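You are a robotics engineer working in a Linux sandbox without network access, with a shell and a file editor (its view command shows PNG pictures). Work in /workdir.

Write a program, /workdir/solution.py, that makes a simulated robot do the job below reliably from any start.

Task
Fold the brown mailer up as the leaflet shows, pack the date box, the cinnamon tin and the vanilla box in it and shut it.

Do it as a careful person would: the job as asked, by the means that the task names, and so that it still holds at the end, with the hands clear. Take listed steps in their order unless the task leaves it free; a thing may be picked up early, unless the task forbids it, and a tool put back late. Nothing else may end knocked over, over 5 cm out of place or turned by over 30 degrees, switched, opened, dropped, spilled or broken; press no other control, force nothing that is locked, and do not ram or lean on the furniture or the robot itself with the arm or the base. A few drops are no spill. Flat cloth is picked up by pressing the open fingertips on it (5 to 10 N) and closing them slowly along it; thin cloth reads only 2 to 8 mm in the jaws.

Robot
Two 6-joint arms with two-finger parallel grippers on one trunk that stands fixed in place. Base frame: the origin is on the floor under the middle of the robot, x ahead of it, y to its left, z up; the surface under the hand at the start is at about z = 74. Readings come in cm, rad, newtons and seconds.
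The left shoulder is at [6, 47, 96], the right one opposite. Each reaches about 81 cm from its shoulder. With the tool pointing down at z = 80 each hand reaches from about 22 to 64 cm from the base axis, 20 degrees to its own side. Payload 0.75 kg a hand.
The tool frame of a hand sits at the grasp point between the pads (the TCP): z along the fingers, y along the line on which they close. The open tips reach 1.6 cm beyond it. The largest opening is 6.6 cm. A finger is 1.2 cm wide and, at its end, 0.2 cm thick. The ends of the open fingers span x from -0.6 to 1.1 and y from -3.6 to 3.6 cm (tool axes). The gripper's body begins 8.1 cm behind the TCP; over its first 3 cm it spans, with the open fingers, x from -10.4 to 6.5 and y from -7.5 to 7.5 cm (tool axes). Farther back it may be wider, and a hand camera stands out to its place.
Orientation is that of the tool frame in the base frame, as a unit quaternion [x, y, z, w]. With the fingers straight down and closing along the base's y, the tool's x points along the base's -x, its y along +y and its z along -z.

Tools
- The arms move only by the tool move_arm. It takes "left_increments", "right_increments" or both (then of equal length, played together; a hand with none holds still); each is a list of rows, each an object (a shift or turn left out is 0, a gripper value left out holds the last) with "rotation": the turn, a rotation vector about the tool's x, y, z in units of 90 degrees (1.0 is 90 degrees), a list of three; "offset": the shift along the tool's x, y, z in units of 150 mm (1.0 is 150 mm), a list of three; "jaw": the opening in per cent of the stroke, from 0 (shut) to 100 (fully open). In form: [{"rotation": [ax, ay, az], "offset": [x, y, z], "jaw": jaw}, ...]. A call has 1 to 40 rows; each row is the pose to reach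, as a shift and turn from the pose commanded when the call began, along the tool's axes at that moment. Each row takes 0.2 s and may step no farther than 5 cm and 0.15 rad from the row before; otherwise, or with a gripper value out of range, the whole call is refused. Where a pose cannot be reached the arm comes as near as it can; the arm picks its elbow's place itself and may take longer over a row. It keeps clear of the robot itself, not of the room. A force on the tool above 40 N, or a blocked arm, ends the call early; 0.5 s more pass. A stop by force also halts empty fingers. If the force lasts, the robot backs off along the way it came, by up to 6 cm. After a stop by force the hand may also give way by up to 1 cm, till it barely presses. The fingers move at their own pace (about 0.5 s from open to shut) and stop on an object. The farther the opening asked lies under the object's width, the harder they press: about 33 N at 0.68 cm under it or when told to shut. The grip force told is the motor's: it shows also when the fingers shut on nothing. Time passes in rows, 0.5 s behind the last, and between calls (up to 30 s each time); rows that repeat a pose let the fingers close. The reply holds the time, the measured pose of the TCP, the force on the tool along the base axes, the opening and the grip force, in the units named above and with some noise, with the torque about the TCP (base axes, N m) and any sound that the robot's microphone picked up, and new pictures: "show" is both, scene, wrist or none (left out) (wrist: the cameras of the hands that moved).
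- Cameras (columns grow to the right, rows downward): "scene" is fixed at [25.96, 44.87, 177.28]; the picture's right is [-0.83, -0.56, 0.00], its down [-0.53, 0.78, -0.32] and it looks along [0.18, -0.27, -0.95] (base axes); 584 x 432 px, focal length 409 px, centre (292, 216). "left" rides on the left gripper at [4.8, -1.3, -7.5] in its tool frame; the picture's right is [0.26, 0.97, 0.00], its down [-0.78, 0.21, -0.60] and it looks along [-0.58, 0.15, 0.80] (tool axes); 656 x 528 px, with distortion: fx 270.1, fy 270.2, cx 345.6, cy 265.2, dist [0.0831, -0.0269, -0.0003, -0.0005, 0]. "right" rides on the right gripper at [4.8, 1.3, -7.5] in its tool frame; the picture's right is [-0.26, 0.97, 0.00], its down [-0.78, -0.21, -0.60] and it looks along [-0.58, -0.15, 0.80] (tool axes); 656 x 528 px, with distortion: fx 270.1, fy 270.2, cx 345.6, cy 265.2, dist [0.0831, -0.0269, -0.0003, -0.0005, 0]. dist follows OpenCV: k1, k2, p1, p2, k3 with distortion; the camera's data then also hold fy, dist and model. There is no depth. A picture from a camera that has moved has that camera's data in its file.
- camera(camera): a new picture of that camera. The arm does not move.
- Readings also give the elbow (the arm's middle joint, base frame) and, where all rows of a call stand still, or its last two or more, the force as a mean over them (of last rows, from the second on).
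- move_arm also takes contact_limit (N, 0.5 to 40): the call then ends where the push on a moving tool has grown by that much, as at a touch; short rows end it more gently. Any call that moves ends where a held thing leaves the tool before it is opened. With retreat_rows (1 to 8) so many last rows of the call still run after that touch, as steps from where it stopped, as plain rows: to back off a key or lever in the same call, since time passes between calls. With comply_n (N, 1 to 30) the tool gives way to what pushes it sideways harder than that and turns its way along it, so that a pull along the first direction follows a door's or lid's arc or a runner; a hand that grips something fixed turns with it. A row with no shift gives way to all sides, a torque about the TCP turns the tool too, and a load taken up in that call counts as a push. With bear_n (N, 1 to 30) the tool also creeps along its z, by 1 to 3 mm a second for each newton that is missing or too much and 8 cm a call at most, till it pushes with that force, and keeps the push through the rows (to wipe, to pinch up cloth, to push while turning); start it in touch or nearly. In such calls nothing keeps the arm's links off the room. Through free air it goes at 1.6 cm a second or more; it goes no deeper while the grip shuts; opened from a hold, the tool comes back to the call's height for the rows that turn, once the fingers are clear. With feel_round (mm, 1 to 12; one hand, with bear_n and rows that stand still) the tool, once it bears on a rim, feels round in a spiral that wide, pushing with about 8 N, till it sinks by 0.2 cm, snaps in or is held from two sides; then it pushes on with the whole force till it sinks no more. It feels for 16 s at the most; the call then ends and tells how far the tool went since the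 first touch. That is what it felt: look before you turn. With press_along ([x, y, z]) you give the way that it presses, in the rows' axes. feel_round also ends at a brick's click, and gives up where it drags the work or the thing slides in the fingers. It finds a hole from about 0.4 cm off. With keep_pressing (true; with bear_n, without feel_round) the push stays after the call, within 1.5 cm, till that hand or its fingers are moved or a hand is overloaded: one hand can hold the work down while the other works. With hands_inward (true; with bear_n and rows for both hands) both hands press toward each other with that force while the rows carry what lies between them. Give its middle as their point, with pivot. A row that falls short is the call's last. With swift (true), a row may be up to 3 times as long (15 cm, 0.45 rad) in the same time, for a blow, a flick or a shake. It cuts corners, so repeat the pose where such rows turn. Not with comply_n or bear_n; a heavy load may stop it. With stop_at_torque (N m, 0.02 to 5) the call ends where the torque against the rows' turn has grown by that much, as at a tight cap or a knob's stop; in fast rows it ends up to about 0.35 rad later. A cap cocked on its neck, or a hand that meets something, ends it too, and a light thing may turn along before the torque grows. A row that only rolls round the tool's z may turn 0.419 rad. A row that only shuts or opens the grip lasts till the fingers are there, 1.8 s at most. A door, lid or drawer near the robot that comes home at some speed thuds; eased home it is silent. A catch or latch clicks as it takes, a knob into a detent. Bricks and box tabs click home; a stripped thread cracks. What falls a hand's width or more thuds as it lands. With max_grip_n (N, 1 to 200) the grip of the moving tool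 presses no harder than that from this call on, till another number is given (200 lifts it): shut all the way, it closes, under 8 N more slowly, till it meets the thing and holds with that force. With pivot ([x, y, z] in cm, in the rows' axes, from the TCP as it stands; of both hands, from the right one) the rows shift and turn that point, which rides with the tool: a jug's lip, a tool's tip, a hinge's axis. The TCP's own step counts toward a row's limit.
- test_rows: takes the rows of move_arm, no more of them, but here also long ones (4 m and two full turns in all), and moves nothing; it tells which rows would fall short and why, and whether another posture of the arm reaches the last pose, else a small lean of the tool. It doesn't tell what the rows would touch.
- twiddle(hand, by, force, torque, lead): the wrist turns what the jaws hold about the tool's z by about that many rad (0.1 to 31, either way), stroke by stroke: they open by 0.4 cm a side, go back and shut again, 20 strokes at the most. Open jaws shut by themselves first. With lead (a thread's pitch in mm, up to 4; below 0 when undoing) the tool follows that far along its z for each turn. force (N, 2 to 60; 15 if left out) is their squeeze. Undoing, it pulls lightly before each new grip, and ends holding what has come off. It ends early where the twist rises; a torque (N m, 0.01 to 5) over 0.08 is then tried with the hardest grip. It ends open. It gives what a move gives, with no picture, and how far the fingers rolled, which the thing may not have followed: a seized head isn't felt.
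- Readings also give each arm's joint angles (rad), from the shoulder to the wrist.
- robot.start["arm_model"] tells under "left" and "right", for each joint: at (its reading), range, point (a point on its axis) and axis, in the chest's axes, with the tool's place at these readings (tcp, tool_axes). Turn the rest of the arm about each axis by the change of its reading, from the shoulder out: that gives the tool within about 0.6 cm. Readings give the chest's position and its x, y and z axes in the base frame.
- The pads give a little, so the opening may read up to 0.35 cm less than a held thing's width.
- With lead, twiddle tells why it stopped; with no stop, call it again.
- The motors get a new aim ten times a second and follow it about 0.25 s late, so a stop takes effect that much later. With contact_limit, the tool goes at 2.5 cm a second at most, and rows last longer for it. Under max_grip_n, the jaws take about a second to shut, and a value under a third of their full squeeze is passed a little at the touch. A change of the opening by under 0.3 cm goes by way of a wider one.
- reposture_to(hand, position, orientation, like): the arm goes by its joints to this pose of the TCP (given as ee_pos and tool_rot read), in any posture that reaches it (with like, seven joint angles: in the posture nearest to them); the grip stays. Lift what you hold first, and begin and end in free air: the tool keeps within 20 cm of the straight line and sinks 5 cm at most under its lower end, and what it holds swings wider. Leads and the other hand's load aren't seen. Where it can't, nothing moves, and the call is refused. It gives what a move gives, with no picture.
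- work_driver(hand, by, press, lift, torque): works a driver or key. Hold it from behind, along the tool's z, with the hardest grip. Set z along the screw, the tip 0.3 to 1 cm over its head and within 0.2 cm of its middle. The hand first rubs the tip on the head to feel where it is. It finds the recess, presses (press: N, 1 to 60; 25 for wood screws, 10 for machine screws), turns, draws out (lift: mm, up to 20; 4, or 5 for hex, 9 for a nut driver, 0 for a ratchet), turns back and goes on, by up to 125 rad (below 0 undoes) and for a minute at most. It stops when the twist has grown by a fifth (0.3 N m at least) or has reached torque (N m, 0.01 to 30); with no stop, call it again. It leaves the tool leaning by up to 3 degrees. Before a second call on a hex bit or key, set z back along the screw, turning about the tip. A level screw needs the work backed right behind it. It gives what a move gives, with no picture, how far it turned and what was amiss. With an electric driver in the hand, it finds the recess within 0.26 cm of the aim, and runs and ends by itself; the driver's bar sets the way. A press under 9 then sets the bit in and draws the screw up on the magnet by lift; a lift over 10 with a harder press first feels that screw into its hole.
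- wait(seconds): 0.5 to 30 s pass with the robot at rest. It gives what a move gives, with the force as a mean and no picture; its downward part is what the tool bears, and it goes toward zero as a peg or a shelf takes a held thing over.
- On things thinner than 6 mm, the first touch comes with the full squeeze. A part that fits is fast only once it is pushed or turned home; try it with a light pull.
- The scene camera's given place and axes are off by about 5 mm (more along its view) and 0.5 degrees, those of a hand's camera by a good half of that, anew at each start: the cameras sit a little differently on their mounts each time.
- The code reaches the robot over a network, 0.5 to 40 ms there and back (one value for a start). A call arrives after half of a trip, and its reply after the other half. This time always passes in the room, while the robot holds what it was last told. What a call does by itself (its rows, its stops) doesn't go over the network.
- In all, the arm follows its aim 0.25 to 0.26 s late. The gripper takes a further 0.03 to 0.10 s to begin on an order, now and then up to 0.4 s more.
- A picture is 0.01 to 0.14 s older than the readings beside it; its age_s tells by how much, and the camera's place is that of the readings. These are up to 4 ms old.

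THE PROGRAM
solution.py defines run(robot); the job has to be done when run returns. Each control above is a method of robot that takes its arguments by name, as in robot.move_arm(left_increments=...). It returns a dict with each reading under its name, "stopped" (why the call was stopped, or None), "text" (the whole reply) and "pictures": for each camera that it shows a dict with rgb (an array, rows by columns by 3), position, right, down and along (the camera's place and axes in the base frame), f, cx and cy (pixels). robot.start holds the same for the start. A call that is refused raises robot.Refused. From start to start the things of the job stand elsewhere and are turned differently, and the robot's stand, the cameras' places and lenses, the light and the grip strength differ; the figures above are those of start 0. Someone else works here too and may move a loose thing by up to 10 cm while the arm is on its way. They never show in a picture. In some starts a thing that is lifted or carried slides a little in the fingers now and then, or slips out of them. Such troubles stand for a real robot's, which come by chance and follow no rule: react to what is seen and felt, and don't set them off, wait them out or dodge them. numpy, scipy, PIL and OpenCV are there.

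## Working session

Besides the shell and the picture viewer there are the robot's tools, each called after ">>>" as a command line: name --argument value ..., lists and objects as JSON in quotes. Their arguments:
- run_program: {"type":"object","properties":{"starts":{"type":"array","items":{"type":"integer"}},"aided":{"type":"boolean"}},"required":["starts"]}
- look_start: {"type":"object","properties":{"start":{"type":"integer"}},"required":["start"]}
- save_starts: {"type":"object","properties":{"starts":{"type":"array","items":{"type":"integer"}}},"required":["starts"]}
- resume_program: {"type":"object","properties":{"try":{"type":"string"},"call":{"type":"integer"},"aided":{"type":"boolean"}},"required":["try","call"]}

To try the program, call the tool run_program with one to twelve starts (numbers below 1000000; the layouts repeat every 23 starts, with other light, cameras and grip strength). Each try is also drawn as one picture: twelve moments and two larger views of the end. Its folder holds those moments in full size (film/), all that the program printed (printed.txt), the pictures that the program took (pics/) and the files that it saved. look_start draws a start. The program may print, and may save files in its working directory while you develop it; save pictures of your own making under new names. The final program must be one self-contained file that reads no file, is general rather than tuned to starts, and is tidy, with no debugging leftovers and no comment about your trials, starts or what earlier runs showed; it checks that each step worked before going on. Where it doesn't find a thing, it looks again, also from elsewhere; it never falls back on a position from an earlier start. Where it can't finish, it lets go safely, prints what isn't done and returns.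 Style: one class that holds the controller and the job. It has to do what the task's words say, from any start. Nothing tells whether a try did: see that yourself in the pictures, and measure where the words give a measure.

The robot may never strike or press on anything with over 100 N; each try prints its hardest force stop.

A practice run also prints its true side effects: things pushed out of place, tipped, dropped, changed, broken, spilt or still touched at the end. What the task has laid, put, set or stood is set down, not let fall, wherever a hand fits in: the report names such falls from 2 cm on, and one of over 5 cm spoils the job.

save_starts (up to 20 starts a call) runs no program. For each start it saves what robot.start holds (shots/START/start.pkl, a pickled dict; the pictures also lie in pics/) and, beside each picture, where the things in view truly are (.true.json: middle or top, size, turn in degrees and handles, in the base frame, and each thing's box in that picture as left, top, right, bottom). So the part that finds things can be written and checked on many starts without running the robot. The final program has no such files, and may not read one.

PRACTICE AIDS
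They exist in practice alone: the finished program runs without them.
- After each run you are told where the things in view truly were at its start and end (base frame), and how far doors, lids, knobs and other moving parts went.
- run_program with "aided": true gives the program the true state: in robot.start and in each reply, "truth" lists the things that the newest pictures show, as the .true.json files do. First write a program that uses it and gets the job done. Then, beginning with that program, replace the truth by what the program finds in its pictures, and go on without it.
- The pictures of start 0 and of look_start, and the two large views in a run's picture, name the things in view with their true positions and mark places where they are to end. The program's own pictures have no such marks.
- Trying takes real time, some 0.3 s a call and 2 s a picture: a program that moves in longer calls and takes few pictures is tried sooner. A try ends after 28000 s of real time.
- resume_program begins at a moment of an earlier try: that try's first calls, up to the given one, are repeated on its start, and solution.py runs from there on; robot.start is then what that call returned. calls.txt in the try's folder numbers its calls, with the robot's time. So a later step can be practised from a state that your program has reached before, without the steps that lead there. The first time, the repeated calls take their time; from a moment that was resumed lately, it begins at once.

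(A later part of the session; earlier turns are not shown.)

>>> run_program --starts '[81,83,84,85,86,87,88,89,90,91,94,101]' --aided true

```text
start 81: the program ran to its end; ended at 931 s after 470 calls; force stops 0; side effects: none; picture: runs/079_start81/film.png
truly, at the start (base frame, cm): brown mailer middle [34.3, 24.9, 74.1], turned -87.0 degrees; date box middle [47.7, -20.0, 76.4], turned 67.0 degrees; brown mailer inside top [34.7, 24.9, 74.3], turned -87.0 degrees; cinnamon tin middle [39.7, -17.1, 76.4], turned 70.0 degrees; vanilla box middle [32.4, -14.5, 76.4], turned 74.0 degrees; brown mailer back wall middle [44.1, 25.5, 74.1], turned to -0.0 degrees (shut 90.0, open 0.0); brown mailer right outer wall middle [35.1, 10.9, 74.1], turned to 0.0 degrees (shut 90.0, open 0.0); brown mailer front wall middle [24.6, 24.3, 74.1], turned to 0.0 degrees (shut 90.0, open 0.0); brown mailer right back ear middle [44.7, 12.7, 74.1], turned to 0.0 degrees (shut 90.0, open 0.0); brown mailer right front ear middle [25.4, 11.6, 74.1], turned to -0.0 degrees (shut 90.0, open 0.0); brown mailer right wall top middle [35.4, 7.0, 74.1], turned to 0.0 degrees (shut 90.0, open 0.0); brown mailer left outer wall middle [33.5, 38.9, 74.1], turned to 0.0 degrees (shut 90.0, open 0.0); brown mailer left back ear middle [43.2, 38.2, 74.1], turned to 0.0 degrees (shut 90.0, open 0.0); brown mailer right inner wall middle [35.6, 3.0, 74.1], turned to 0.0 degrees (shut 90.0, open 0.0); brown mailer lid middle [53.7, 26.1, 74.1], turned to -0.0 degrees (shut 90.0, open 0.0); brown mailer left front ear middle [23.9, 37.1, 74.1], turned to -0.0 degrees (shut 90.0, open 0.0)
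truly, at the end (base frame, cm): brown mailer middle [32.7, 12.1, 74.1], turned -3.0 degrees; date box middle [32.7, 12.3, 75.1], turned 85.0 degrees; brown mailer inside top [32.7, 12.5, 74.3], turned -3.0 degrees; cinnamon tin middle [32.7, 12.3, 76.8], turned 87.0 degrees; vanilla box middle [32.7, 11.6, 78.4], turned -4.0 degrees; red napkin middle [65.3, 66.2, 77.5]
truly, parts that move: brown mailer back wall turns from 90 (shut) to 0 (open) degrees: -0 at the start, -0.2 to 92.6 on the way, 91.1 at the end; brown mailer right outer wall turns from 90 (shut) to 0 (open) degrees: 0 at the start, -5.3 to 90.4 on the way, 89.7 at the end; brown mailer front wall turns from 90 (shut) to 0 (open) degrees: 0 at the start, 0 to 92 on the way, 89.3 at the end; brown mailer right back ear turns from 90 (shut) to 0 (open) degrees: 0 at the start, -72.1 to 151.5 on the way, 89.6 at the end; brown mailer right front ear turns from 90 (shut) to 0 (open) degrees: -0 at the start, -0 to 155.1 on the way, 89.6 at the end; brown mailer right wall top turns from 90 (shut) to 0 (open) degrees: 0 at the start, -1.2 to 98.5 on the way, 79.9 at the end; brown mailer left outer wall turns from 90 (shut) to 0 (open) degrees: 0 at the start, -0.3 to 90.3 on the way, 89.7 at the end; brown mailer left back ear turns from 90 (shut) to 0 (open) degrees: 0 at the start, -65.4 to 152.4 on the way, 89.6 at the end
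The mailer is folded, packed and shut.

start 83: the program ran to its end; ended at 421 s after 194 calls; force stops 0; side effects: kit box front is still touched; picture: runs/079_start83/film.png
truly, at the start (base frame, cm): brown mailer middle [34.1, 19.9, 74.1], turned -79.0 degrees; date box middle [45.3, -16.5, 76.4], turned 170.0 degrees; brown mailer inside top [34.5, 20.0, 74.3], turned -79.0 degrees; cinnamon tin middle [44.2, -24.9, 76.4], turned 173.0 degrees; vanilla box middle [43.3, -32.6, 76.4], turned 176.0 degrees; brown mailer right outer wall middle [36.8, 6.2, 74.1], turned to -0.0 degrees (shut 90.0, open 0.0); goods board middle [44.3, -24.4, 74.8], turned 173.0 degrees; brown mailer right front ear middle [27.1, 5.5, 74.1], turned to -0.0 degrees (shut 90.0, open 0.0); brown mailer right wall top middle [37.6, 2.3, 74.1], turned to 0.0 degrees (shut 90.0, open 0.0); brown mailer front wall middle [24.5, 18.0, 74.1], turned to 0.0 degrees (shut 90.0, open 0.0); brown mailer right back ear middle [46.1, 9.3, 74.1], turned to 0.0 degrees (shut 90.0, open 0.0); brown mailer right inner wall middle [38.4, -1.6, 74.1], turned to 0.0 degrees (shut 90.0, open 0.0); brown mailer back wall middle [43.7, 21.8, 74.1], turned to -0.0 degrees (shut 90.0, open 0.0); brown mailer left front ear middle [22.2, 30.6, 74.1], turned to -0.0 degrees (shut 90.0, open 0.0); brown mailer left outer wall middle [31.4, 33.7, 74.1], turned to 0.0 degrees (shut 90.0, open 0.0); brown mailer right lid wing middle [55.5, 12.0, 74.1], turned to 0.0 degrees (shut 90.0, open 0.0)
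truly, at the end (base frame, cm): brown mailer middle [39.9, 21.6, 74.1], turned -95.0 degrees; date box middle [45.3, -16.5, 76.4], turned 170.0 degrees; brown mailer inside top [40.3, 21.6, 74.3], turned -95.0 degrees; cinnamon tin middle [44.2, -24.9, 76.4], turned 173.0 degrees; vanilla box middle [43.3, -32.6, 76.4], turned 176.0 degrees; brown mailer right front ear middle [32.6, 9.4, 77.7], turned to 1.4 degrees (shut 90.0, open 0.0); brown mailer right outer wall middle [38.7, 7.7, 74.2], turned to 0.4 degrees (shut 90.0, open 0.0); brown mailer front wall middle [33.6, 22.1, 77.8], turned to 87.4 degrees (shut 90.0, open 0.0); brown mailer right wall top middle [38.4, 3.7, 74.2], turned to -0.0 degrees (shut 90.0, open 0.0); brown mailer right back ear middle [45.6, 8.5, 77.7], turned to -15.2 degrees (shut 90.0, open 0.0); brown mailer right lid wing middle [44.5, 9.3, 87.4], turned to 0.9 degrees (shut 90.0, open 0.0); brown mailer right inner wall middle [38.1, -0.2, 74.2], turned to -0.1 degrees (shut 90.0, open 0.0); brown mailer back wall middle [45.9, 21.1, 77.8], turned to 92.1 degrees (shut 90.0, open 0.0); brown mailer lid middle [45.5, 21.2, 87.4], turned to 0.3 degrees (shut 90.0, open 0.0); brown mailer left front ear middle [34.6, 34.8, 77.7], turned to 1.0 degrees (shut 90.0, open 0.0); brown mailer left back ear middle [44.0, 32.0, 77.6], turned to 75.9 degrees (shut 90.0, open 0.0)
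truly, parts that move: brown mailer right outer wall turns from 90 (shut) to 0 (open) degrees: -0 at the start, -6.3 to 1.2 on the way, 0.4 at the end; brown mailer right front ear turns from 90 (shut) to 0 (open) degrees: -0 at the start, -0 to 2.2 on the way, 1.4 at the end; brown mailer right wall top turns from 90 (shut) to 0 (open) degrees: 0 at the start, -1 to 0.9 on the way, -0 at the end; brown mailer front wall turns from 90 (shut) to 0 (open) degrees: 0 at the start, 0 to 89.4 on the way, 87.4 at the end; brown mailer right back ear turns from 90 (shut) to 0 (open) degrees: 0 at the start, -72.3 to 1.1 on the way, -15.2 at the end; brown mailer right inner wall turns from 90 (shut) to 0 (open) degrees: 0 at the start, -0.7 to 0.6 on the way, -0.1 at the end; brown mailer back wall turns from 90 (shut) to 0 (open) degrees: -0 at the start, -0.3 to 160.4 on the way, 92.1 at the end; brown mailer left front ear turns from 90 (shut) to 0 (open) degrees: -0 at the start, -0 to 5.6 on the way, 1 at the end
!! [170] t=292 the left wall locked: the left hand cannot get to its work (lock_side>fold_ear>begin)
!! [176] t=304 the left wall locked: the mailer has no clear way (lock_side>carry)
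!! [182] t=342 the left wall locked: the mailer has no clear way (lock_side>carry)
!! [188] t=382 the left wall locked: the mailer has no clear way (lock_side>carry)
!! [194] t=421 the left wall locked: the mailer has no clear way (lock_side>carry)
enough

start 84: the program ran to its end; ended at 997 s after 500 calls; force stops 0; side effects: none; picture: runs/079_start84/film.png
truly, at the start (base frame, cm): brown mailer middle [44.4, 27.6, 74.1], turned -32.0 degrees; date box middle [35.4, -25.3, 76.4], turned -2.0 degrees; brown mailer inside top [44.6, 28.0, 74.3], turned -32.0 degrees; cinnamon tin middle [35.2, -16.8, 76.4], turned 1.0 degrees; vanilla box middle [35.0, -9.1, 76.4], turned 4.0 degrees; brown mailer left outer wall middle [32.5, 35.0, 74.1], turned to 0.0 degrees (shut 90.0, open 0.0); brown mailer front wall middle [39.3, 19.3, 74.1], turned to 0.0 degrees (shut 90.0, open 0.0); brown mailer left front ear middle [28.4, 26.1, 74.1], turned to -0.0 degrees (shut 90.0, open 0.0); brown mailer back wall middle [49.5, 36.0, 74.1], turned to -0.0 degrees (shut 90.0, open 0.0); brown mailer left wall top middle [29.1, 37.1, 74.1], turned to 0.0 degrees (shut 90.0, open 0.0); brown mailer left back ear middle [38.6, 42.6, 74.1], turned to 0.0 degrees (shut 90.0, open 0.0); brown mailer left inner wall middle [25.7, 39.1, 74.1], turned to 0.0 degrees (shut 90.0, open 0.0); brown mailer right outer wall middle [56.3, 20.3, 74.1], turned to 0.0 degrees (shut 90.0, open 0.0); brown mailer right front ear middle [50.2, 12.7, 74.1], turned to -0.0 degrees (shut 90.0, open 0.0); goods board middle [35.2, -17.3, 74.8], turned 1.0 degrees; brown mailer right back ear middle [60.3, 29.2, 74.1], turned to 0.0 degrees (shut 90.0, open 0.0)
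truly, at the end (base frame, cm): brown mailer middle [33.3, 11.3, 74.1], turned -2.0 degrees; date box middle [32.9, 11.5, 75.1], turned -93.0 degrees; brown mailer inside top [33.3, 11.7, 74.3], turned -2.0 degrees; cinnamon tin middle [33.0, 11.4, 76.8], turned 87.0 degrees; vanilla box middle [33.5, 10.8, 78.4], turned -3.0 degrees; red napkin middle [60.3, 71.2, 77.5]; blue tea towel middle [65.7, 74.4, 75.9]
truly, parts that move: brown mailer left outer wall turns from 90 (shut) to 0 (open) degrees: 0 at the start, -0.4 to 90.4 on the way, 89.7 at the end; brown mailer front wall turns from 90 (shut) to 0 (open) degrees: 0 at the start, -0.2 to 90.5 on the way, 89.3 at the end; brown mailer left front ear turns from 90 (shut) to 0 (open) degrees: -0 at the start, -0 to 162.4 on the way, 89.8 at the end; brown mailer back wall turns from 90 (shut) to 0 (open) degrees: -0 at the start, -0 to 94.6 on the way, 91.1 at the end; brown mailer left wall top turns from 90 (shut) to 0 (open) degrees: 0 at the start, 0 to 98.2 on the way, 82.1 at the end; brown mailer left back ear turns from 90 (shut) to 0 (open) degrees: 0 at the start, -66.2 to 153.2 on the way, 89.6 at the end; brown mailer left inner wall turns from 90 (shut) to 0 (open) degrees: 0 at the start, 0 to 104.9 on the way, 97.3 at the end; brown mailer right outer wall turns from 90 (shut) to 0 (open) degrees: 0 at the start, -5 to 90.4 on the way, 89.7 at the end
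The mailer is folded, packed and shut.

start 85: the program ran to its end; ended at 944 s after 478 calls; force stops 0; side effects: none; picture: runs/079_start85/film.png
truly, at the start (base frame, cm): brown mailer middle [34.4, 32.0, 74.1], turned -114.0 degrees; date box middle [34.6, -19.7, 76.4], turned -45.0 degrees; brown mailer inside top [34.8, 31.9, 74.3], turned -114.0 degrees; cinnamon tin middle [40.3, -13.4, 76.4], turned -42.0 degrees; vanilla box middle [45.5, -7.7, 76.4], turned -39.0 degrees; goods board middle [40.0, -13.8, 74.8], turned -42.0 degrees; brown mailer back wall middle [43.4, 28.1, 74.1], turned to -0.0 degrees (shut 90.0, open 0.0); brown mailer left outer wall middle [40.0, 44.9, 74.1], turned to 0.0 degrees (shut 90.0, open 0.0); brown mailer right inner wall middle [25.7, 12.0, 74.1], turned to 0.0 degrees (shut 90.0, open 0.0); brown mailer left back ear middle [48.4, 39.9, 74.1], turned to 0.0 degrees (shut 90.0, open 0.0); brown mailer left wall top middle [41.6, 48.5, 74.1], turned to 0.0 degrees (shut 90.0, open 0.0); brown mailer front wall middle [25.5, 35.9, 74.1], turned to 0.0 degrees (shut 90.0, open 0.0); brown mailer left front ear middle [30.7, 47.6, 74.1], turned to -0.0 degrees (shut 90.0, open 0.0); brown mailer right wall top middle [27.2, 15.5, 74.1], turned to 0.0 degrees (shut 90.0, open 0.0); brown mailer right back ear middle [38.2, 16.5, 74.1], turned to 0.0 degrees (shut 90.0, open 0.0); brown mailer right lid wing middle [47.5, 13.3, 74.1], turned to 0.0 degrees (shut 90.0, open 0.0)
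truly, at the end (base frame, cm): brown mailer middle [32.5, 12.1, 74.1], turned -4.0 degrees; date box middle [32.2, 11.9, 75.1], turned -94.0 degrees; brown mailer inside top [32.6, 12.5, 74.3], turned -4.0 degrees; cinnamon tin middle [32.4, 11.6, 76.8], turned -94.0 degrees; vanilla box middle [33.6, 11.3, 78.4], turned 177.0 degrees; red napkin middle [65.3, 76.3, 77.5]
truly, parts that move: brown mailer back wall turns from 90 (shut) to 0 (open) degrees: -0 at the start, -0.7 to 92.4 on the way, 91.1 at the end; brown mailer left outer wall turns from 90 (shut) to 0 (open) degrees: 0 at the start, -0.2 to 90.4 on the way, 89.7 at the end; brown mailer right inner wall turns from 90 (shut) to 0 (open) degrees: 0 at the start, -0.6 to 110.6 on the way, 98.3 at the end; brown mailer left back ear turns from 90 (shut) to 0 (open) degrees: 0 at the start, -65.7 to 155.9 on the way, 89.6 at the end; brown mailer left wall top turns from 90 (shut) to 0 (open) degrees: 0 at the start, 0 to 98.6 on the way, 82.4 at the end; brown mailer front wall turns from 90 (shut) to 0 (open) degrees: 0 at the start, 0 to 90.3 on the way, 89.3 at the end; brown mailer left front ear turns from 90 (shut) to 0 (open) degrees: -0 at the start, -0 to 160.9 on the way, 89.7 at the end; brown mailer right wall top turns from 90 (shut) to 0 (open) degrees: 0 at the start, -0.8 to 98.7 on the way, 81.1 at the end
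The mailer is folded, packed and shut.

start 86: the program ran to its end; ended at 957 s after 488 calls; force stops 0; side effects: none; picture: runs/079_start86/film.png
truly, at the start (base frame, cm): brown mailer middle [38.0, 22.5, 74.1], turned -66.0 degrees; date box middle [46.7, -31.0, 76.4], turned 15.0 degrees; brown mailer inside top [38.3, 22.7, 74.3], turned -66.0 degrees; cinnamon tin middle [44.1, -22.9, 76.4], turned 18.0 degrees; vanilla box middle [41.8, -15.6, 76.4], turned 21.0 degrees; brown mailer front wall middle [29.1, 18.5, 74.1], turned to 0.0 degrees (shut 90.0, open 0.0); brown mailer right front ear middle [34.4, 6.9, 74.1], turned to -0.0 degrees (shut 90.0, open 0.0); goods board middle [44.3, -23.4, 74.8], turned 18.0 degrees; brown mailer right outer wall middle [43.7, 9.7, 74.1], turned to 0.0 degrees (shut 90.0, open 0.0); brown mailer left front ear middle [23.9, 30.2, 74.1], turned to -0.0 degrees (shut 90.0, open 0.0); brown mailer right wall top middle [45.3, 6.1, 74.1], turned to 0.0 degrees (shut 90.0, open 0.0); brown mailer back wall middle [46.9, 26.5, 74.1], turned to -0.0 degrees (shut 90.0, open 0.0); brown mailer left outer wall middle [32.2, 35.3, 74.1], turned to 0.0 degrees (shut 90.0, open 0.0); brown mailer right inner wall middle [46.9, 2.5, 74.1], turned to 0.0 degrees (shut 90.0, open 0.0); brown mailer right back ear middle [52.0, 14.8, 74.1], turned to 0.0 degrees (shut 90.0, open 0.0); brown mailer left wall top middle [30.6, 38.9, 74.1], turned to 0.0 degrees (shut 90.0, open 0.0)
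truly, at the end (base frame, cm): brown mailer middle [33.3, 11.9, 74.1], turned -3.0 degrees; brown mailer inside top [33.3, 12.3, 74.3], turned -3.0 degrees; vanilla box middle [32.9, 11.3, 78.4], turned -3.0 degrees; red napkin middle [65.3, 66.2, 77.5]
truly, parts that move: brown mailer front wall turns from 90 (shut) to 0 (open) degrees: 0 at the start, 0 to 90.1 on the way, 89.2 at the end; brown mailer right front ear turns from 90 (shut) to 0 (open) degrees: -0 at the start, -0 to 154.8 on the way, 89.5 at the end; brown mailer right outer wall turns from 90 (shut) to 0 (open) degrees: 0 at the start, -4.8 to 90.4 on the way, 89.6 at the end; brown mailer left front ear turns from 90 (shut) to 0 (open) degrees: -0 at the start, -0 to 160.6 on the way, 89.6 at the end; brown mailer right wall top turns from 90 (shut) to 0 (open) degrees: 0 at the start, -0.9 to 98.6 on the way, 91.4 at the end; brown mailer back wall turns from 90 (shut) to 0 (open) degrees: -0 at the start, -0 to 93.6 on the way, 91 at the end; brown mailer left outer wall turns from 90 (shut) to 0 (open) degrees: 0 at the start, -0.2 to 90.3 on the way, 89.7 at the end; brown mailer right inner wall turns from 90 (shut) to 0 (open) degrees: 0 at the start, -0.6 to 106.9 on the way, 88 at the end
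!! [380] t=744 the cinnamon tin packed: the cinnamon tin is not in the hand (pack>take)
The mailer is folded, packed and shut.

start 87: the program ran to its end; ended at 963 s after 487 calls; force stops 0; side effects: none; picture: runs/079_start87/film.png
truly, at the start (base frame, cm): brown mailer middle [34.2, 29.3, 74.1], turned -57.0 degrees; date box middle [47.3, -12.5, 76.4], turned 178.0 degrees; brown mailer inside top [34.6, 29.6, 74.3], turned -57.0 degrees; cinnamon tin middle [47.4, -21.0, 76.4], turned -179.0 degrees; vanilla box middle [47.6, -28.7, 76.4], turned -176.0 degrees; brown mailer right outer wall middle [41.9, 17.6, 74.1], turned to 0.0 degrees (shut 90.0, open 0.0); brown mailer right front ear middle [33.1, 13.4, 74.1], turned to -0.0 degrees (shut 90.0, open 0.0); brown mailer front wall middle [26.0, 24.0, 74.1], turned to 0.0 degrees (shut 90.0, open 0.0); brown mailer right wall top middle [44.0, 14.3, 74.1], turned to 0.0 degrees (shut 90.0, open 0.0); brown mailer right back ear middle [49.3, 23.9, 74.1], turned to 0.0 degrees (shut 90.0, open 0.0); brown mailer right inner wall middle [46.2, 11.0, 74.1], turned to 0.0 degrees (shut 90.0, open 0.0); brown mailer back wall middle [42.4, 34.7, 74.1], turned to -0.0 degrees (shut 90.0, open 0.0); brown mailer left front ear middle [19.2, 34.8, 74.1], turned to -0.0 degrees (shut 90.0, open 0.0); brown mailer left outer wall middle [26.6, 41.1, 74.1], turned to 0.0 degrees (shut 90.0, open 0.0); brown mailer right lid wing middle [57.0, 30.0, 74.1], turned to 0.0 degrees (shut 90.0, open 0.0); brown mailer lid middle [50.5, 40.0, 74.1], turned to -0.0 degrees (shut 90.0, open 0.0)
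truly, at the end (base frame, cm): brown mailer middle [33.6, 12.0, 74.1], turned 0.0 degrees; date box middle [33.5, 12.3, 75.1], turned -90.0 degrees; brown mailer inside top [33.6, 12.4, 74.3], turned 0.0 degrees; red napkin middle [60.3, 71.2, 77.5]; blue tea towel middle [65.7, 74.4, 75.9]
truly, parts that move: brown mailer right outer wall turns from 90 (shut) to 0 (open) degrees: 0 at the start, -5 to 90.4 on the way, 89.7 at the end; brown mailer right front ear turns from 90 (shut) to 0 (open) degrees: -0 at the start, -0 to 153.9 on the way, 89.6 at the end; brown mailer front wall turns from 90 (shut) to 0 (open) degrees: 0 at the start, 0 to 91.3 on the way, 89.3 at the end; brown mailer right wall top turns from 90 (shut) to 0 (open) degrees: 0 at the start, -1.1 to 98.3 on the way, 81.8 at the end; brown mailer right back ear turns from 90 (shut) to 0 (open) degrees: 0 at the start, -71.5 to 154.1 on the way, 89.6 at the end; brown mailer right inner wall turns from 90 (shut) to 0 (open) degrees: 0 at the start, -0.8 to 104 on the way, 97.6 at the end; brown mailer back wall turns from 90 (shut) to 0 (open) degrees: -0 at the start, -1.3 to 154.5 on the way, 91.1 at the end; brown mailer left front ear turns from 90 (shut) to 0 (open) degrees: -0 at the start, -0 to 158.8 on the way, 89.7 at the end
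The mailer is folded, packed and shut.

start 88: the program ran to its end; ended at 812 s after 421 calls; force stops 0; side effects: none; picture: runs/079_start88/film.png
truly, at the start (base frame, cm): brown mailer middle [37.5, 28.7, 74.1], turned -90.0 degrees; date box middle [44.6, -7.0, 76.4], turned 172.0 degrees; brown mailer inside top [37.9, 28.7, 74.3], turned -90.0 degrees; cinnamon tin middle [43.9, -15.5, 76.4], turned 175.0 degrees; vanilla box middle [43.3, -23.1, 76.4], turned 179.0 degrees; goods board middle [44.0, -15.0, 74.8], turned 175.0 degrees; brown mailer right inner wall middle [37.4, 6.8, 74.1], turned to 0.0 degrees (shut 90.0, open 0.0); brown mailer right wall top middle [37.4, 10.7, 74.1], turned to 0.0 degrees (shut 90.0, open 0.0); brown mailer back wall middle [47.3, 28.6, 74.1], turned to -0.0 degrees (shut 90.0, open 0.0); brown mailer left outer wall middle [37.6, 42.7, 74.1], turned to 0.0 degrees (shut 90.0, open 0.0); brown mailer right outer wall middle [37.4, 14.7, 74.1], turned to 0.0 degrees (shut 90.0, open 0.0); brown mailer left back ear middle [47.3, 41.4, 74.1], turned to 0.0 degrees (shut 90.0, open 0.0); brown mailer front wall middle [27.7, 28.7, 74.1], turned to 0.0 degrees (shut 90.0, open 0.0); brown mailer left wall top middle [37.7, 46.7, 74.1], turned to 0.0 degrees (shut 90.0, open 0.0); brown mailer right back ear middle [47.1, 15.8, 74.1], turned to 0.0 degrees (shut 90.0, open 0.0); brown mailer left front ear middle [28.0, 41.5, 74.1], turned to -0.0 degrees (shut 90.0, open 0.0)
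truly, at the end (base frame, cm): brown mailer middle [33.0, 11.1, 74.1], turned -3.0 degrees; date box middle [32.8, 10.8, 75.1], turned -93.0 degrees; brown mailer inside top [33.0, 11.5, 74.3], turned -3.0 degrees; cinnamon tin middle [43.9, -15.5, 76.4], turned 175.0 degrees; vanilla box middle [43.3, -23.1, 76.4], turned 179.0 degrees; brown mailer tuck flap middle [33.2, 17.0, 96.7], turned to -0.0 degrees (shut 90.0, open 0.0)
truly, parts that move: brown mailer right inner wall turns from 90 (shut) to 0 (open) degrees: 0 at the start, -0.8 to 110.2 on the way, 99 at the end; brown mailer right wall top turns from 90 (shut) to 0 (open) degrees: 0 at the start, -1.1 to 98.1 on the way, 80.4 at the end; brown mailer back wall turns from 90 (shut) to 0 (open) degrees: -0 at the start, -0.3 to 95.1 on the way, 90.7 at the end; brown mailer left outer wall turns from 90 (shut) to 0 (open) degrees: 0 at the start, -0.5 to 90.4 on the way, 89.7 at the end; brown mailer right outer wall turns from 90 (shut) to 0 (open) degrees: 0 at the start, -6.6 to 90.4 on the way, 89.7 at the end; brown mailer left back ear turns from 90 (shut) to 0 (open) degrees: 0 at the start, -65.2 to 154.8 on the way, 89.6 at the end; brown mailer front wall turns from 90 (shut) to 0 (open) degrees: 0 at the start, 0 to 91.1 on the way, 88.6 at the end; brown mailer left wall top turns from 90 (shut) to 0 (open) degrees: 0 at the start, 0 to 96.3 on the way, 81.5 at the end
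!! [385] t=752 the cinnamon tin packed: the cinnamon tin is not to be seen (pack>take)
!! [394] t=763 the cinnamon tin packed: the cinnamon tin is not to be seen (pack>take)
!! [403] t=778 the cinnamon tin packed: the cinnamon tin is not to be seen (pack>take)
!! [412] t=792 the cinnamon tin packed: the cinnamon tin is not to be seen (pack>take)
!! [421] t=807 the cinnamon tin packed: the cinnamon tin is not to be seen (pack>take)
enough

start 89: the program ran to its end; ended at 957 s after 484 calls; force stops 0; side effects: none; picture: runs/079_start89/film.png
truly, at the start (base frame, cm): brown mailer middle [41.3, 29.7, 74.1], turned -54.0 degrees; date box middle [35.8, -9.9, 76.4], turned 178.0 degrees; brown mailer inside top [41.6, 30.0, 74.3], turned -54.0 degrees; cinnamon tin middle [36.0, -18.4, 76.4], turned -178.0 degrees; vanilla box middle [36.2, -26.1, 76.4], turned -175.0 degrees; brown mailer front wall middle [33.4, 24.0, 74.1], turned to 0.0 degrees (shut 90.0, open 0.0); brown mailer right outer wall middle [49.5, 18.4, 74.1], turned to 0.0 degrees (shut 90.0, open 0.0); brown mailer right front ear middle [41.0, 13.7, 74.1], turned to -0.0 degrees (shut 90.0, open 0.0); brown mailer right wall top middle [51.9, 15.2, 74.1], turned to 0.0 degrees (shut 90.0, open 0.0); brown mailer back wall middle [49.2, 35.5, 74.1], turned to -0.0 degrees (shut 90.0, open 0.0); brown mailer right back ear middle [56.6, 25.1, 74.1], turned to 0.0 degrees (shut 90.0, open 0.0); goods board middle [36.0, -17.9, 74.8], turned -178.0 degrees; brown mailer right inner wall middle [54.2, 12.0, 74.1], turned to 0.0 degrees (shut 90.0, open 0.0); brown mailer left front ear middle [25.9, 34.3, 74.1], turned to -0.0 degrees (shut 90.0, open 0.0); brown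 mailer left outer wall middle [33.0, 41.0, 74.1], turned to 0.0 degrees (shut 90.0, open 0.0); brown mailer left back ear middle [41.6, 45.7, 74.1], turned to 0.0 degrees (shut 90.0, open 0.0)
truly, at the end (base frame, cm): brown mailer middle [33.9, 11.2, 74.1], turned -3.0 degrees; date box middle [33.5, 11.2, 75.1], turned 87.0 degrees; brown mailer inside top [34.0, 11.6, 74.3], turned -3.0 degrees; cinnamon tin middle [33.5, 11.5, 76.8], turned -94.0 degrees; vanilla box middle [33.8, 10.7, 78.4], turned 177.0 degrees; red napkin middle [60.3, 76.2, 77.5]
truly, parts that move: brown mailer front wall turns from 90 (shut) to 0 (open) degrees: 0 at the start, 0 to 91.9 on the way, 89.3 at the end; brown mailer right outer wall turns from 90 (shut) to 0 (open) degrees: 0 at the start, -5.9 to 90.4 on the way, 89.7 at the end; brown mailer right front ear turns from 90 (shut) to 0 (open) degrees: -0 at the start, -0 to 153.9 on the way, 89.6 at the end; brown mailer right wall top turns from 90 (shut) to 0 (open) degrees: 0 at the start, -1 to 98.8 on the way, 83.8 at the end; brown mailer back wall turns from 90 (shut) to 0 (open) degrees: -0 at the start, -0.5 to 93.2 on the way, 91.1 at the end; brown mailer right back ear turns from 90 (shut) to 0 (open) degrees: 0 at the start, -73.4 to 151.8 on the way, 89.6 at the end; brown mailer right inner wall turns from 90 (shut) to 0 (open) degrees: 0 at the start, -0.7 to 109.1 on the way, 95.6 at the end; brown mailer left front ear turns from 90 (shut) to 0 (open) degrees: -0 at the start, -0 to 162.2 on the way, 89.6 at the end
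The mailer is folded, packed and shut.

start 90: the program ran to its end; ended at 1011 s after 508 calls; force stops 0; side effects: none; picture: runs/079_start90/film.png
truly, at the start (base frame, cm): brown mailer middle [49.9, 30.7, 74.1], turned 6.0 degrees; date box middle [42.3, -9.3, 76.4], turned 150.0 degrees; brown mailer inside top [49.8, 31.1, 74.3], turned 6.0 degrees; cinnamon tin middle [38.5, -16.9, 76.4], turned 154.0 degrees; vanilla box middle [35.0, -23.8, 76.4], turned 157.0 degrees; brown mailer left front ear middle [38.1, 19.8, 74.1], turned to -0.0 degrees (shut 90.0, open 0.0); brown mailer left wall top middle [32.0, 28.9, 74.1], turned to 0.0 degrees (shut 90.0, open 0.0); brown mailer left inner wall middle [28.1, 28.5, 74.1], turned to 0.0 degrees (shut 90.0, open 0.0); brown mailer left outer wall middle [35.9, 29.3, 74.1], turned to 0.0 degrees (shut 90.0, open 0.0); goods board middle [38.7, -16.4, 74.8], turned 153.0 degrees; brown mailer front wall middle [50.8, 21.0, 74.1], turned to 0.0 degrees (shut 90.0, open 0.0); brown mailer left back ear middle [36.2, 39.1, 74.1], turned to 0.0 degrees (shut 90.0, open 0.0); brown mailer back wall middle [48.9, 40.5, 74.1], turned to -0.0 degrees (shut 90.0, open 0.0); brown mailer right front ear middle [63.5, 22.3, 74.1], turned to -0.0 degrees (shut 90.0, open 0.0)
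truly, at the end (base frame, cm): brown mailer middle [33.5, 12.1, 74.1], turned -5.0 degrees; date box middle [33.7, 12.2, 75.1], turned 85.0 degrees; brown mailer inside top [33.6, 12.5, 74.3], turned -5.0 degrees; cinnamon tin middle [33.6, 12.2, 76.8], turned 83.0 degrees; vanilla box middle [33.7, 11.5, 78.4], turned -5.0 degrees; red napkin middle [65.4, 71.2, 77.5]
truly, parts that move: brown mailer left front ear turns from 90 (shut) to 0 (open) degrees: -0 at the start, -0 to 160.5 on the way, 89.8 at the end; brown mailer left wall top turns from 90 (shut) to 0 (open) degrees: 0 at the start, 0 to 98.7 on the way, 81.5 at the end; brown mailer left inner wall turns from 90 (shut) to 0 (open) degrees: 0 at the start, 0 to 110.4 on the way, 97.9 at the end; brown mailer left outer wall turns from 90 (shut) to 0 (open) degrees: 0 at the start, -0.6 to 90.4 on the way, 89.7 at the end; brown mailer front wall turns from 90 (shut) to 0 (open) degrees: 0 at the start, 0 to 90.8 on the way, 89.3 at the end; brown mailer left back ear turns from 90 (shut) to 0 (open) degrees: 0 at the start, -65.8 to 156.3 on the way, 89.6 at the end; brown mailer back wall turns from 90 (shut) to 0 (open) degrees: -0 at the start, -0.8 to 92.2 on the way, 91.1 at the end; brown mailer right front ear turns from 90 (shut) to 0 (open) degrees: -0 at the start, -0 to 154.9 on the way, 89.6 at the end
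!! [376] t=775 the date box packed: the date box is not in the hand (pack>take)
The mailer is folded, packed and shut.

start 91: the program ran to its end; ended at 1027 s after 533 calls; force stops 0; side effects: none; picture: runs/079_start91/film.png
truly, at the start (base frame, cm): brown mailer middle [33.1, 22.1, 74.1], turned -86.0 degrees; date box middle [44.7, -27.6, 76.4], turned -54.0 degrees; brown mailer inside top [33.5, 22.1, 74.3], turned -86.0 degrees; cinnamon tin middle [51.4, -22.2, 76.4], turned -51.0 degrees; vanilla box middle [57.4, -17.4, 76.4], turned -48.0 degrees; brown mailer back wall middle [42.9, 22.8, 74.1], turned to -0.0 degrees (shut 90.0, open 0.0); goods board middle [51.0, -22.6, 74.8], turned -51.0 degrees; brown mailer right back ear middle [43.7, 10.1, 74.1], turned to 0.0 degrees (shut 90.0, open 0.0); brown mailer lid middle [52.5, 23.5, 74.1], turned to -0.0 degrees (shut 90.0, open 0.0); brown mailer left back ear middle [41.8, 35.6, 74.1], turned to 0.0 degrees (shut 90.0, open 0.0); brown mailer right outer wall middle [34.2, 8.2, 74.1], turned to 0.0 degrees (shut 90.0, open 0.0); brown mailer right inner wall middle [34.7, 0.3, 74.1], turned to 0.0 degrees (shut 90.0, open 0.0); brown mailer right lid wing middle [53.4, 11.6, 74.1], turned to 0.0 degrees (shut 90.0, open 0.0); brown mailer left outer wall middle [32.1, 36.1, 74.1], turned to 0.0 degrees (shut 90.0, open 0.0); brown mailer front wall middle [23.4, 21.4, 74.1], turned to 0.0 degrees (shut 90.0, open 0.0); brown mailer left lid wing middle [51.7, 35.5, 74.1], turned to 0.0 degrees (shut 90.0, open 0.0)
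truly, at the end (base frame, cm): brown mailer middle [33.6, 11.8, 74.1], turned -6.0 degrees; date box middle [33.6, 12.0, 75.1], turned -95.0 degrees; brown mailer inside top [33.7, 12.2, 74.3], turned -6.0 degrees; cinnamon tin middle [33.6, 12.0, 76.8], turned -97.0 degrees; vanilla box middle [33.8, 11.3, 78.4], turned -5.0 degrees; red napkin middle [65.3, 66.3, 77.5]
truly, parts that move: brown mailer back wall turns from 90 (shut) to 0 (open) degrees: -0 at the start, -0.1 to 94 on the way, 91 at the end; brown mailer right back ear turns from 90 (shut) to 0 (open) degrees: 0 at the start, -72.2 to 153.3 on the way, 89.6 at the end; brown mailer lid turns from 90 (shut) to 0 (open) degrees: -0 at the start, -6.4 to 91.2 on the way, 91.2 at the end; brown mailer left back ear turns from 90 (shut) to 0 (open) degrees: 0 at the start, -65.9 to 150.4 on the way, 89.6 at the end; brown mailer right outer wall turns from 90 (shut) to 0 (open) degrees: 0 at the start, -5.1 to 90.4 on the way, 89.7 at the end; brown mailer right inner wall turns from 90 (shut) to 0 (open) degrees: 0 at the start, -0.8 to 104.7 on the way, 98.6 at the end; brown mailer right lid wing turns from 90 (shut) to 0 (open) degrees: 0 at the start, 0 to 156.5 on the way, 93.3 at the end; brown mailer left outer wall turns from 90 (shut) to 0 (open) degrees: 0 at the start, -0.3 to 90.4 on the way, 89.7 at the end
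!! [197] t=358 the left wall locked: the left flap is not raised (lock_side>raise_flap)
!! [212] t=388 the left wall locked: the left hand cannot reach (lock_side>raise_flap)
!! [428] t=816 the cinnamon tin packed: stopped in row 7 (right hand): the held thing left the tool; the commanded pose is now the (pack>take)
The mailer is folded, packed and shut.

start 94: the program ran to its end; ended at 915 s after 464 calls; force stops 0; side effects: none; picture: runs/079_start94/film.png
truly, at the start (base frame, cm): brown mailer middle [39.7, 22.7, 74.1], turned -66.0 degrees; date box middle [41.9, -26.5, 76.4], turned -86.0 degrees; brown mailer inside top [40.1, 22.8, 74.3], turned -66.0 degrees; cinnamon tin middle [50.4, -25.3, 76.4], turned -82.0 degrees; vanilla box middle [58.0, -24.3, 76.4], turned -79.0 degrees; brown mailer right front ear middle [36.2, 7.0, 74.1], turned to -0.0 degrees (shut 90.0, open 0.0); brown mailer front wall middle [30.8, 18.6, 74.1], turned to 0.0 degrees (shut 90.0, open 0.0); brown mailer right outer wall middle [45.5, 9.9, 74.1], turned to 0.0 degrees (shut 90.0, open 0.0); brown mailer right wall top middle [47.2, 6.3, 74.1], turned to 0.0 degrees (shut 90.0, open 0.0); brown mailer right inner wall middle [48.8, 2.7, 74.1], turned to 0.0 degrees (shut 90.0, open 0.0); brown mailer left front ear middle [25.6, 30.3, 74.1], turned to -0.0 degrees (shut 90.0, open 0.0); brown mailer right back ear middle [53.8, 15.1, 74.1], turned to 0.0 degrees (shut 90.0, open 0.0); brown mailer back wall middle [48.7, 26.7, 74.1], turned to -0.0 degrees (shut 90.0, open 0.0); goods board middle [49.9, -25.4, 74.8], turned -82.0 degrees; brown mailer left outer wall middle [33.9, 35.4, 74.1], turned to 0.0 degrees (shut 90.0, open 0.0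); brown mailer left wall top middle [32.3, 39.0, 74.1], turned to 0.0 degrees (shut 90.0, open 0.0)
truly, at the end (base frame, cm): brown mailer middle [33.2, 12.4, 74.1], turned -2.0 degrees; date box middle [33.0, 12.3, 75.1], turned -91.0 degrees; brown mailer inside top [33.2, 12.8, 74.3], turned -2.0 degrees; red napkin middle [65.3, 66.2, 77.5]
truly, parts that move: brown mailer right front ear turns from 90 (shut) to 0 (open) degrees: -0 at the start, -0 to 151.6 on the way, 89.6 at the end; brown mailer front wall turns from 90 (shut) to 0 (open) degrees: 0 at the start, 0 to 91.4 on the way, 89.3 at the end; brown mailer right outer wall turns from 90 (shut) to 0 (open) degrees: 0 at the start, -5.8 to 90.4 on the way, 89.7 at the end; brown mailer right wall top turns from 90 (shut) to 0 (open) degrees: 0 at the start, -1.1 to 98.5 on the way, 79.9 at the end; brown mailer right inner wall turns from 90 (shut) to 0 (open) degrees: 0 at the start, -0.8 to 101 on the way, 99.4 at the end; brown mailer left front ear turns from 90 (shut) to 0 (open) degrees: -0 at the start, -0 to 162 on the way, 89.6 at the end; brown mailer right back ear turns from 90 (shut) to 0 (open) degrees: 0 at the start, -72.2 to 153.2 on the way, 89.6 at the end; brown mailer back wall turns from 90 (shut) to 0 (open) degrees: -0 at the start, -0.4 to 152.7 on the way, 91 at the end
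The mailer is folded, packed and shut.

start 101: the program ran to its end; ended at 946 s after 475 calls; force stops 0; side effects: none; picture: runs/079_start101/film.png
truly, at the start (base frame, cm): brown mailer middle [38.4, 31.9, 74.1], turned -92.0 degrees; date box middle [35.1, -21.4, 76.4], turned -4.0 degrees; brown mailer inside top [38.8, 31.8, 74.3], turned -92.0 degrees; cinnamon tin middle [35.1, -12.9, 76.4], turned 0.0 degrees; vanilla box middle [35.2, -5.2, 76.4], turned 3.0 degrees; brown mailer right outer wall middle [37.8, 17.9, 74.1], turned to 0.0 degrees (shut 90.0, open 0.0); brown mailer right front ear middle [28.2, 19.5, 74.1], turned to -0.0 degrees (shut 90.0, open 0.0); brown mailer right wall top middle [37.7, 13.9, 74.1], turned to 0.0 degrees (shut 90.0, open 0.0); goods board middle [35.1, -13.4, 74.8], turned 0.0 degrees; brown mailer front wall middle [28.6, 32.3, 74.1], turned to 0.0 degrees (shut 90.0, open 0.0); brown mailer right back ear middle [47.5, 18.7, 74.1], turned to 0.0 degrees (shut 90.0, open 0.0); brown mailer right inner wall middle [37.5, 10.0, 74.1], turned to 0.0 degrees (shut 90.0, open 0.0); brown mailer back wall middle [48.2, 31.5, 74.1], turned to -0.0 degrees (shut 90.0, open 0.0); brown mailer right lid wing middle [57.3, 19.2, 74.1], turned to 0.0 degrees (shut 90.0, open 0.0); brown mailer left front ear middle [29.2, 45.0, 74.1], turned to -0.0 degrees (shut 90.0, open 0.0); brown mailer left outer wall middle [38.9, 45.9, 74.1], turned to 0.0 degrees (shut 90.0, open 0.0)
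truly, at the end (base frame, cm): brown mailer middle [34.1, 10.9, 74.1], turned -5.0 degrees; date box middle [33.5, 11.2, 75.1], turned -94.0 degrees; brown mailer inside top [34.1, 11.3, 74.3], turned -5.0 degrees; cinnamon tin middle [33.1, 11.3, 76.8], turned -95.0 degrees; vanilla box middle [36.1, 10.3, 78.1], turned -4.0 degrees; red napkin middle [65.3, 76.3, 77.5]
truly, parts that move: brown mailer right outer wall turns from 90 (shut) to 0 (open) degrees: 0 at the start, -6.7 to 90.4 on the way, 89.7 at the end; brown mailer right front ear turns from 90 (shut) to 0 (open) degrees: -0 at the start, -0 to 149.4 on the way, 89.6 at the end; brown mailer right wall top turns from 90 (shut) to 0 (open) degrees: 0 at the start, -1.1 to 98.6 on the way, 82.1 at the end; brown mailer front wall turns from 90 (shut) to 0 (open) degrees: 0 at the start, -0.1 to 90.9 on the way, 89.8 at the end; brown mailer right back ear turns from 90 (shut) to 0 (open) degrees: 0 at the start, -73.9 to 153.4 on the way, 89.6 at the end; brown mailer right inner wall turns from 90 (shut) to 0 (open) degrees: 0 at the start, -0.9 to 107.3 on the way, 98.1 at the end; brown mailer back wall turns from 90 (shut) to 0 (open) degrees: -0 at the start, -0.5 to 94.2 on the way, 91 at the end; brown mailer right lid wing turns from 90 (shut) to 0 (open) degrees: 0 at the start, 0 to 162.1 on the way, 88.3 at the end
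The mailer is folded, packed and shut.
```

```bash
cd /workdir/runs && cp -r ../src ../src_ctx17b; grep -v "^==\|touch_down\| begin " 079_start83/log.txt | cut -c1-210 | sed -n 1,40p; echo; grep -v "^==\|touch_down\| begin " 079_start91/log.txt | cut -c1-210 | sed -n 8,34p
```

```text
   [61] _reached (34.0 20.0 -79) moved [0. 0. 0.] [0. 0. 0.] 
   [72] scoop_ear (34.0 20.0 -79) moved [0. 0. 0.] [0. 0. 0.] 
   [90] ploughed 22 l tip [-13.3  11.2   5.7] err [-0.  -0.  -0.1] F [ 0.8  1.9 -1.4] w 6.59
   [91] scoop_ear (33.9 19.7 -79) moved [ 0.3 -0.2  0. ] [0. 0. 0.]   ERR [-0.1  0.  -0.1] [0. 0. 0.] Lbackear 16 not 22
   [104] crease_back (40.9 27.5 -109) moved [-0.9 -0.4  0.2] [0. 1. 0.] back=86  ERR [0.3 0.  0.2] [0. 1. 0.] 
   [115] creased 176 l tip [-10.7   2.2   2.7] err [0.2 0.4 0.6] F [ 2.9  3.8 29.1] w 0.51
   [121] crease_back (42.2 27.6 -105) moved [-0.5  1.2  0.6] [ 0. -3.  4.] back=95  ERR [-0.1  0.   0. ] [0. 0. 0.] Lwing 8 not 0
   [129] crease_back (35.8 23.3 -101) moved [-0.4  0.3  0. ] [ 0.  0. -1.] back=95 Lbackear=-16 Lwing=4 Rbackear=-41
   [138] rock_back (36.6 22.3 -93) moved [0.9 0.9 0.4] [0. 2. 8.]   ERR [0.3 0.  0.1] [0. 3. 0.] Lbackear 1 not 9
   [140] rock_back (41.9 21.2 -77) moved [0.8 2.4 2.2] [  8. -12.  10.] back=76  ERR [-0.1  0.1  0.1] [ 0.  0. -1.] Lbackear 24 not 33 Rbackear -6 not -15
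   [155] raise_front (40.1 21.1 -76) moved [-0.4 -0.1  0. ] [0. 0. 1.] back=71 Lbackear=6 Rbackear=-15  ERR [-0.1 -0.1 -0.3] [2. 0. 0.] front 86 not 91
   [157] hold_front (40.2 21.0 -76) moved [0.2 0.  0. ] [0. 0. 0.] 
   [160] hold_front (39.1 22.4 -91) moved [0.6 0.6 0. ] [ 0.  0. -1.] 
   [170] fold_ear (40.1 21.5 -98) moved [0.9 1.  0. ] [ 0.  0. -6.] back=88 Lbackear=78 Lwing=23
!! [170] t=292 the left wall locked: the left hand cannot get to its work (lock_side>fold_ear>begin)
   [174] recover (40.1 21.4 -97) moved [0. 0. 0.] [0. 0. 0.] front=88 back=92 Lbackear=75 Rbackear=-12
   [176] hold_front (40.1 21.4 -97) moved [0. 0. 0.] [0. 0. 0.] 
!! [176] t=304 the left wall locked: the mailer has no clear way (lock_side>carry)
   [180] recover (40.1 21.6 -97) moved [-0.2  0.   0. ] [0. 0. 1.] front=88 back=93 Lbackear=75 Rbackear=-10  ERR [-0.1  0.1  0. ] [0. 0. 0.] Rbackear -15 not -10
   [182] hold_front (39.9 21.6 -96) moved [ 0.  -0.2  0. ] [0. 0. 0.]   ERR [-0.1  0.   0. ] [0. 0. 0.] Rbackear -15 not -10
!! [182] t=342 the left wall locked: the mailer has no clear way (lock_side>carry)
   [186] recover (40.0 21.6 -96) moved [0. 0. 0.] [0. 0. 1.] front=88 back=92 Lbackear=75 Rbackear=-7  ERR [0.  0.1 0. ] [0. 0. 0.] Rbackear -15 not -7
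   [188] hold_front (40.0 21.6 -96) moved [0. 0. 0.] [0. 0. 0.]   ERR [ 0.   0.1 -0.1] [0. 0. 0.] Rbackear -15 not -10
!! [188] t=382 the left wall locked: the mailer has no clear way (lock_side>carry)
   [192] recover (39.9 21.8 -95) moved [-0.2 -0.1  0. ] [0. 0. 1.] front=84 back=93 Lbackear=76 Rbackear=-11
   [194] hold_front (39.7 21.8 -95) moved [ 0.  -0.2  0. ] [0. 0. 0.]   ERR [-0.1 -0.1  0. ] [0. 0. 0.] Rbackear -15 not -10
!! [194] t=421 the left wall locked: the mailer has no clear way (lock_side>carry)

   [132] crease_back (35.5 22.9 -101) moved [0.1 0.  0. ] [ 0.  0. -1.] back=94 Lbackear=-17 Lwing=6 Rbackear=-39
   [141] rock_back (35.7 22.2 -99) moved [0.6 0.3 0.2] [ 0. -1.  3.] 
   [143] rock_back (39.3 21.8 -95) moved [-0.1  0.9  1.2] [ 1. -3.  2.] back=77  ERR [-0.1  0.3  0. ] [0. 1. 0.] 
   [156] raise_front (37.2 21.9 -94) moved [0. 0. 0.] [0. 0. 1.] back=73 Lbackear=5 Rbackear=-17  ERR [ 0.  -0.1 -0.2] [1. 0. 0.] front 86 not 91
   [158] hold_front (37.2 21.7 -94) moved [0.2 0.  0. ] [0. 0. 0.] 
   [161] hold_front (38.5 22.9 -91) moved [0.1 0.  0. ] [ 0.  0. -1.] 
   [170] fold_ear (38.7 22.7 -92) moved [0.2 0.1 0. ] [ 0.  0. -1.] back=81 Lbackear=90 Lwing=5
   [184] fold_ear (38.8 22.5 -93) moved [0.2 0.1 0. ] [ 0.  0. -1.] Lfrontear=92 Lwing=5
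   [186] raise_flap (38.3 22.6 -92) moved [-0.1 -0.6  0. ] [2. 2. 1.]   ERR [ 0.   0.  -0.3] [3. 1. 0.] front 78 not 82
   [197] raise_flap (38.8 22.5 -92) moved [0. 0. 0.] [0. 0. 0.] back=83 Louter=20
!! [197] t=358 the left wall locked: the left flap is not raised (lock_side>raise_flap)
   [201] recover (38.8 22.5 -92) moved [0. 0. 0.] [0. 0. 0.] front=92 back=83 Lfrontear=94 Lbackear=90 Louter=21 Rbackear=-17
   [203] hold_front (38.8 22.5 -92) moved [0. 0. 0.] [0. 0. 0.] 
   [205] raise_flap (38.4 22.5 -91) moved [ 0.  -0.7  0.8] [-8.  1.  1.] back=89  ERR [0.2 0.1 0.4] [-5.  0.  0.] front 76 not 82 back 84 not 89
!! [212] t=388 the left wall locked: the left hand cannot reach (lock_side>raise_flap)
   [218] recover (39.1 21.8 -93) moved [0.7 0.3 0. ] [ 0.  0. -1.] front=93 back=84 Lfrontear=94 Lbackear=89 Louter=48 Rbackear=-16
   [220] hold_front (39.0 22.0 -93) moved [-0.2 -0.1  0. ] [0. 0. 0.] 
   [226] right_back (39.0 22.0 -93) moved [0. 0. 0.] [0. 0. 0.] back=84  ERR [ 0.1  0.  -0.1] [0. 0. 0.] Louter 41 not 48 Ltop 6 not 0 Linner 7 not 0
   [228] right_back (39.0 22.0 -93) moved [0. 0. 0.] [0. 0. 0.] back=84  ERR [ 0.1  0.  -0.1] [0. 0. 0.] Louter 41 not 48 Ltop 6 not 0 Linner 7 not 0
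   [230] right_back (39.0 22.0 -93) moved [0. 0. 0.] [0. 0. 0.] back=84  ERR [ 0.1  0.  -0.1] [0. 0. 0.] Louter 41 not 48 Ltop 6 not 0 Linner 7 not 0
   [232] right_back (39.0 21.9 -93) moved [0.1 0.  0. ] [0. 0. 0.] back=85  ERR [ 0.2  0.  -0.1] [0. 0. 0.] Louter 41 not 48 Ltop 6 not 0 Linner 7 not 0
   [234] right_back (39.0 21.9 -93) moved [0. 0. 0.] [0. 0. 0.] back=87  ERR [ 0.2  0.  -0.1] [0. 0. 0.] Louter 41 not 48 Ltop 6 not 0 Linner 7 not 0
   [239] right_back (39.1 21.9 -93) moved [0.  0.1 0. ] [0. 0. 0.] back=87
   [251] STOPPED stopped in row 4 (left hand): the held thing left the tool; the commanded pose is now the measured one
   [255] heard: click, click
   [256] rolled: clicks 0 l tip [-10.   -1.    3.7] err [0.  0.5 0.1] F [ 0.2  2.5 -3.3] w 0.84
   [263] observe_side (38.9 21.9 -92) moved [ 0.  -0.1  0. ] [0. 0. 1.]   ERR [ 0.2 -0.1  0. ] [0. 0. 0.] Lfrontear 90 not 94
```

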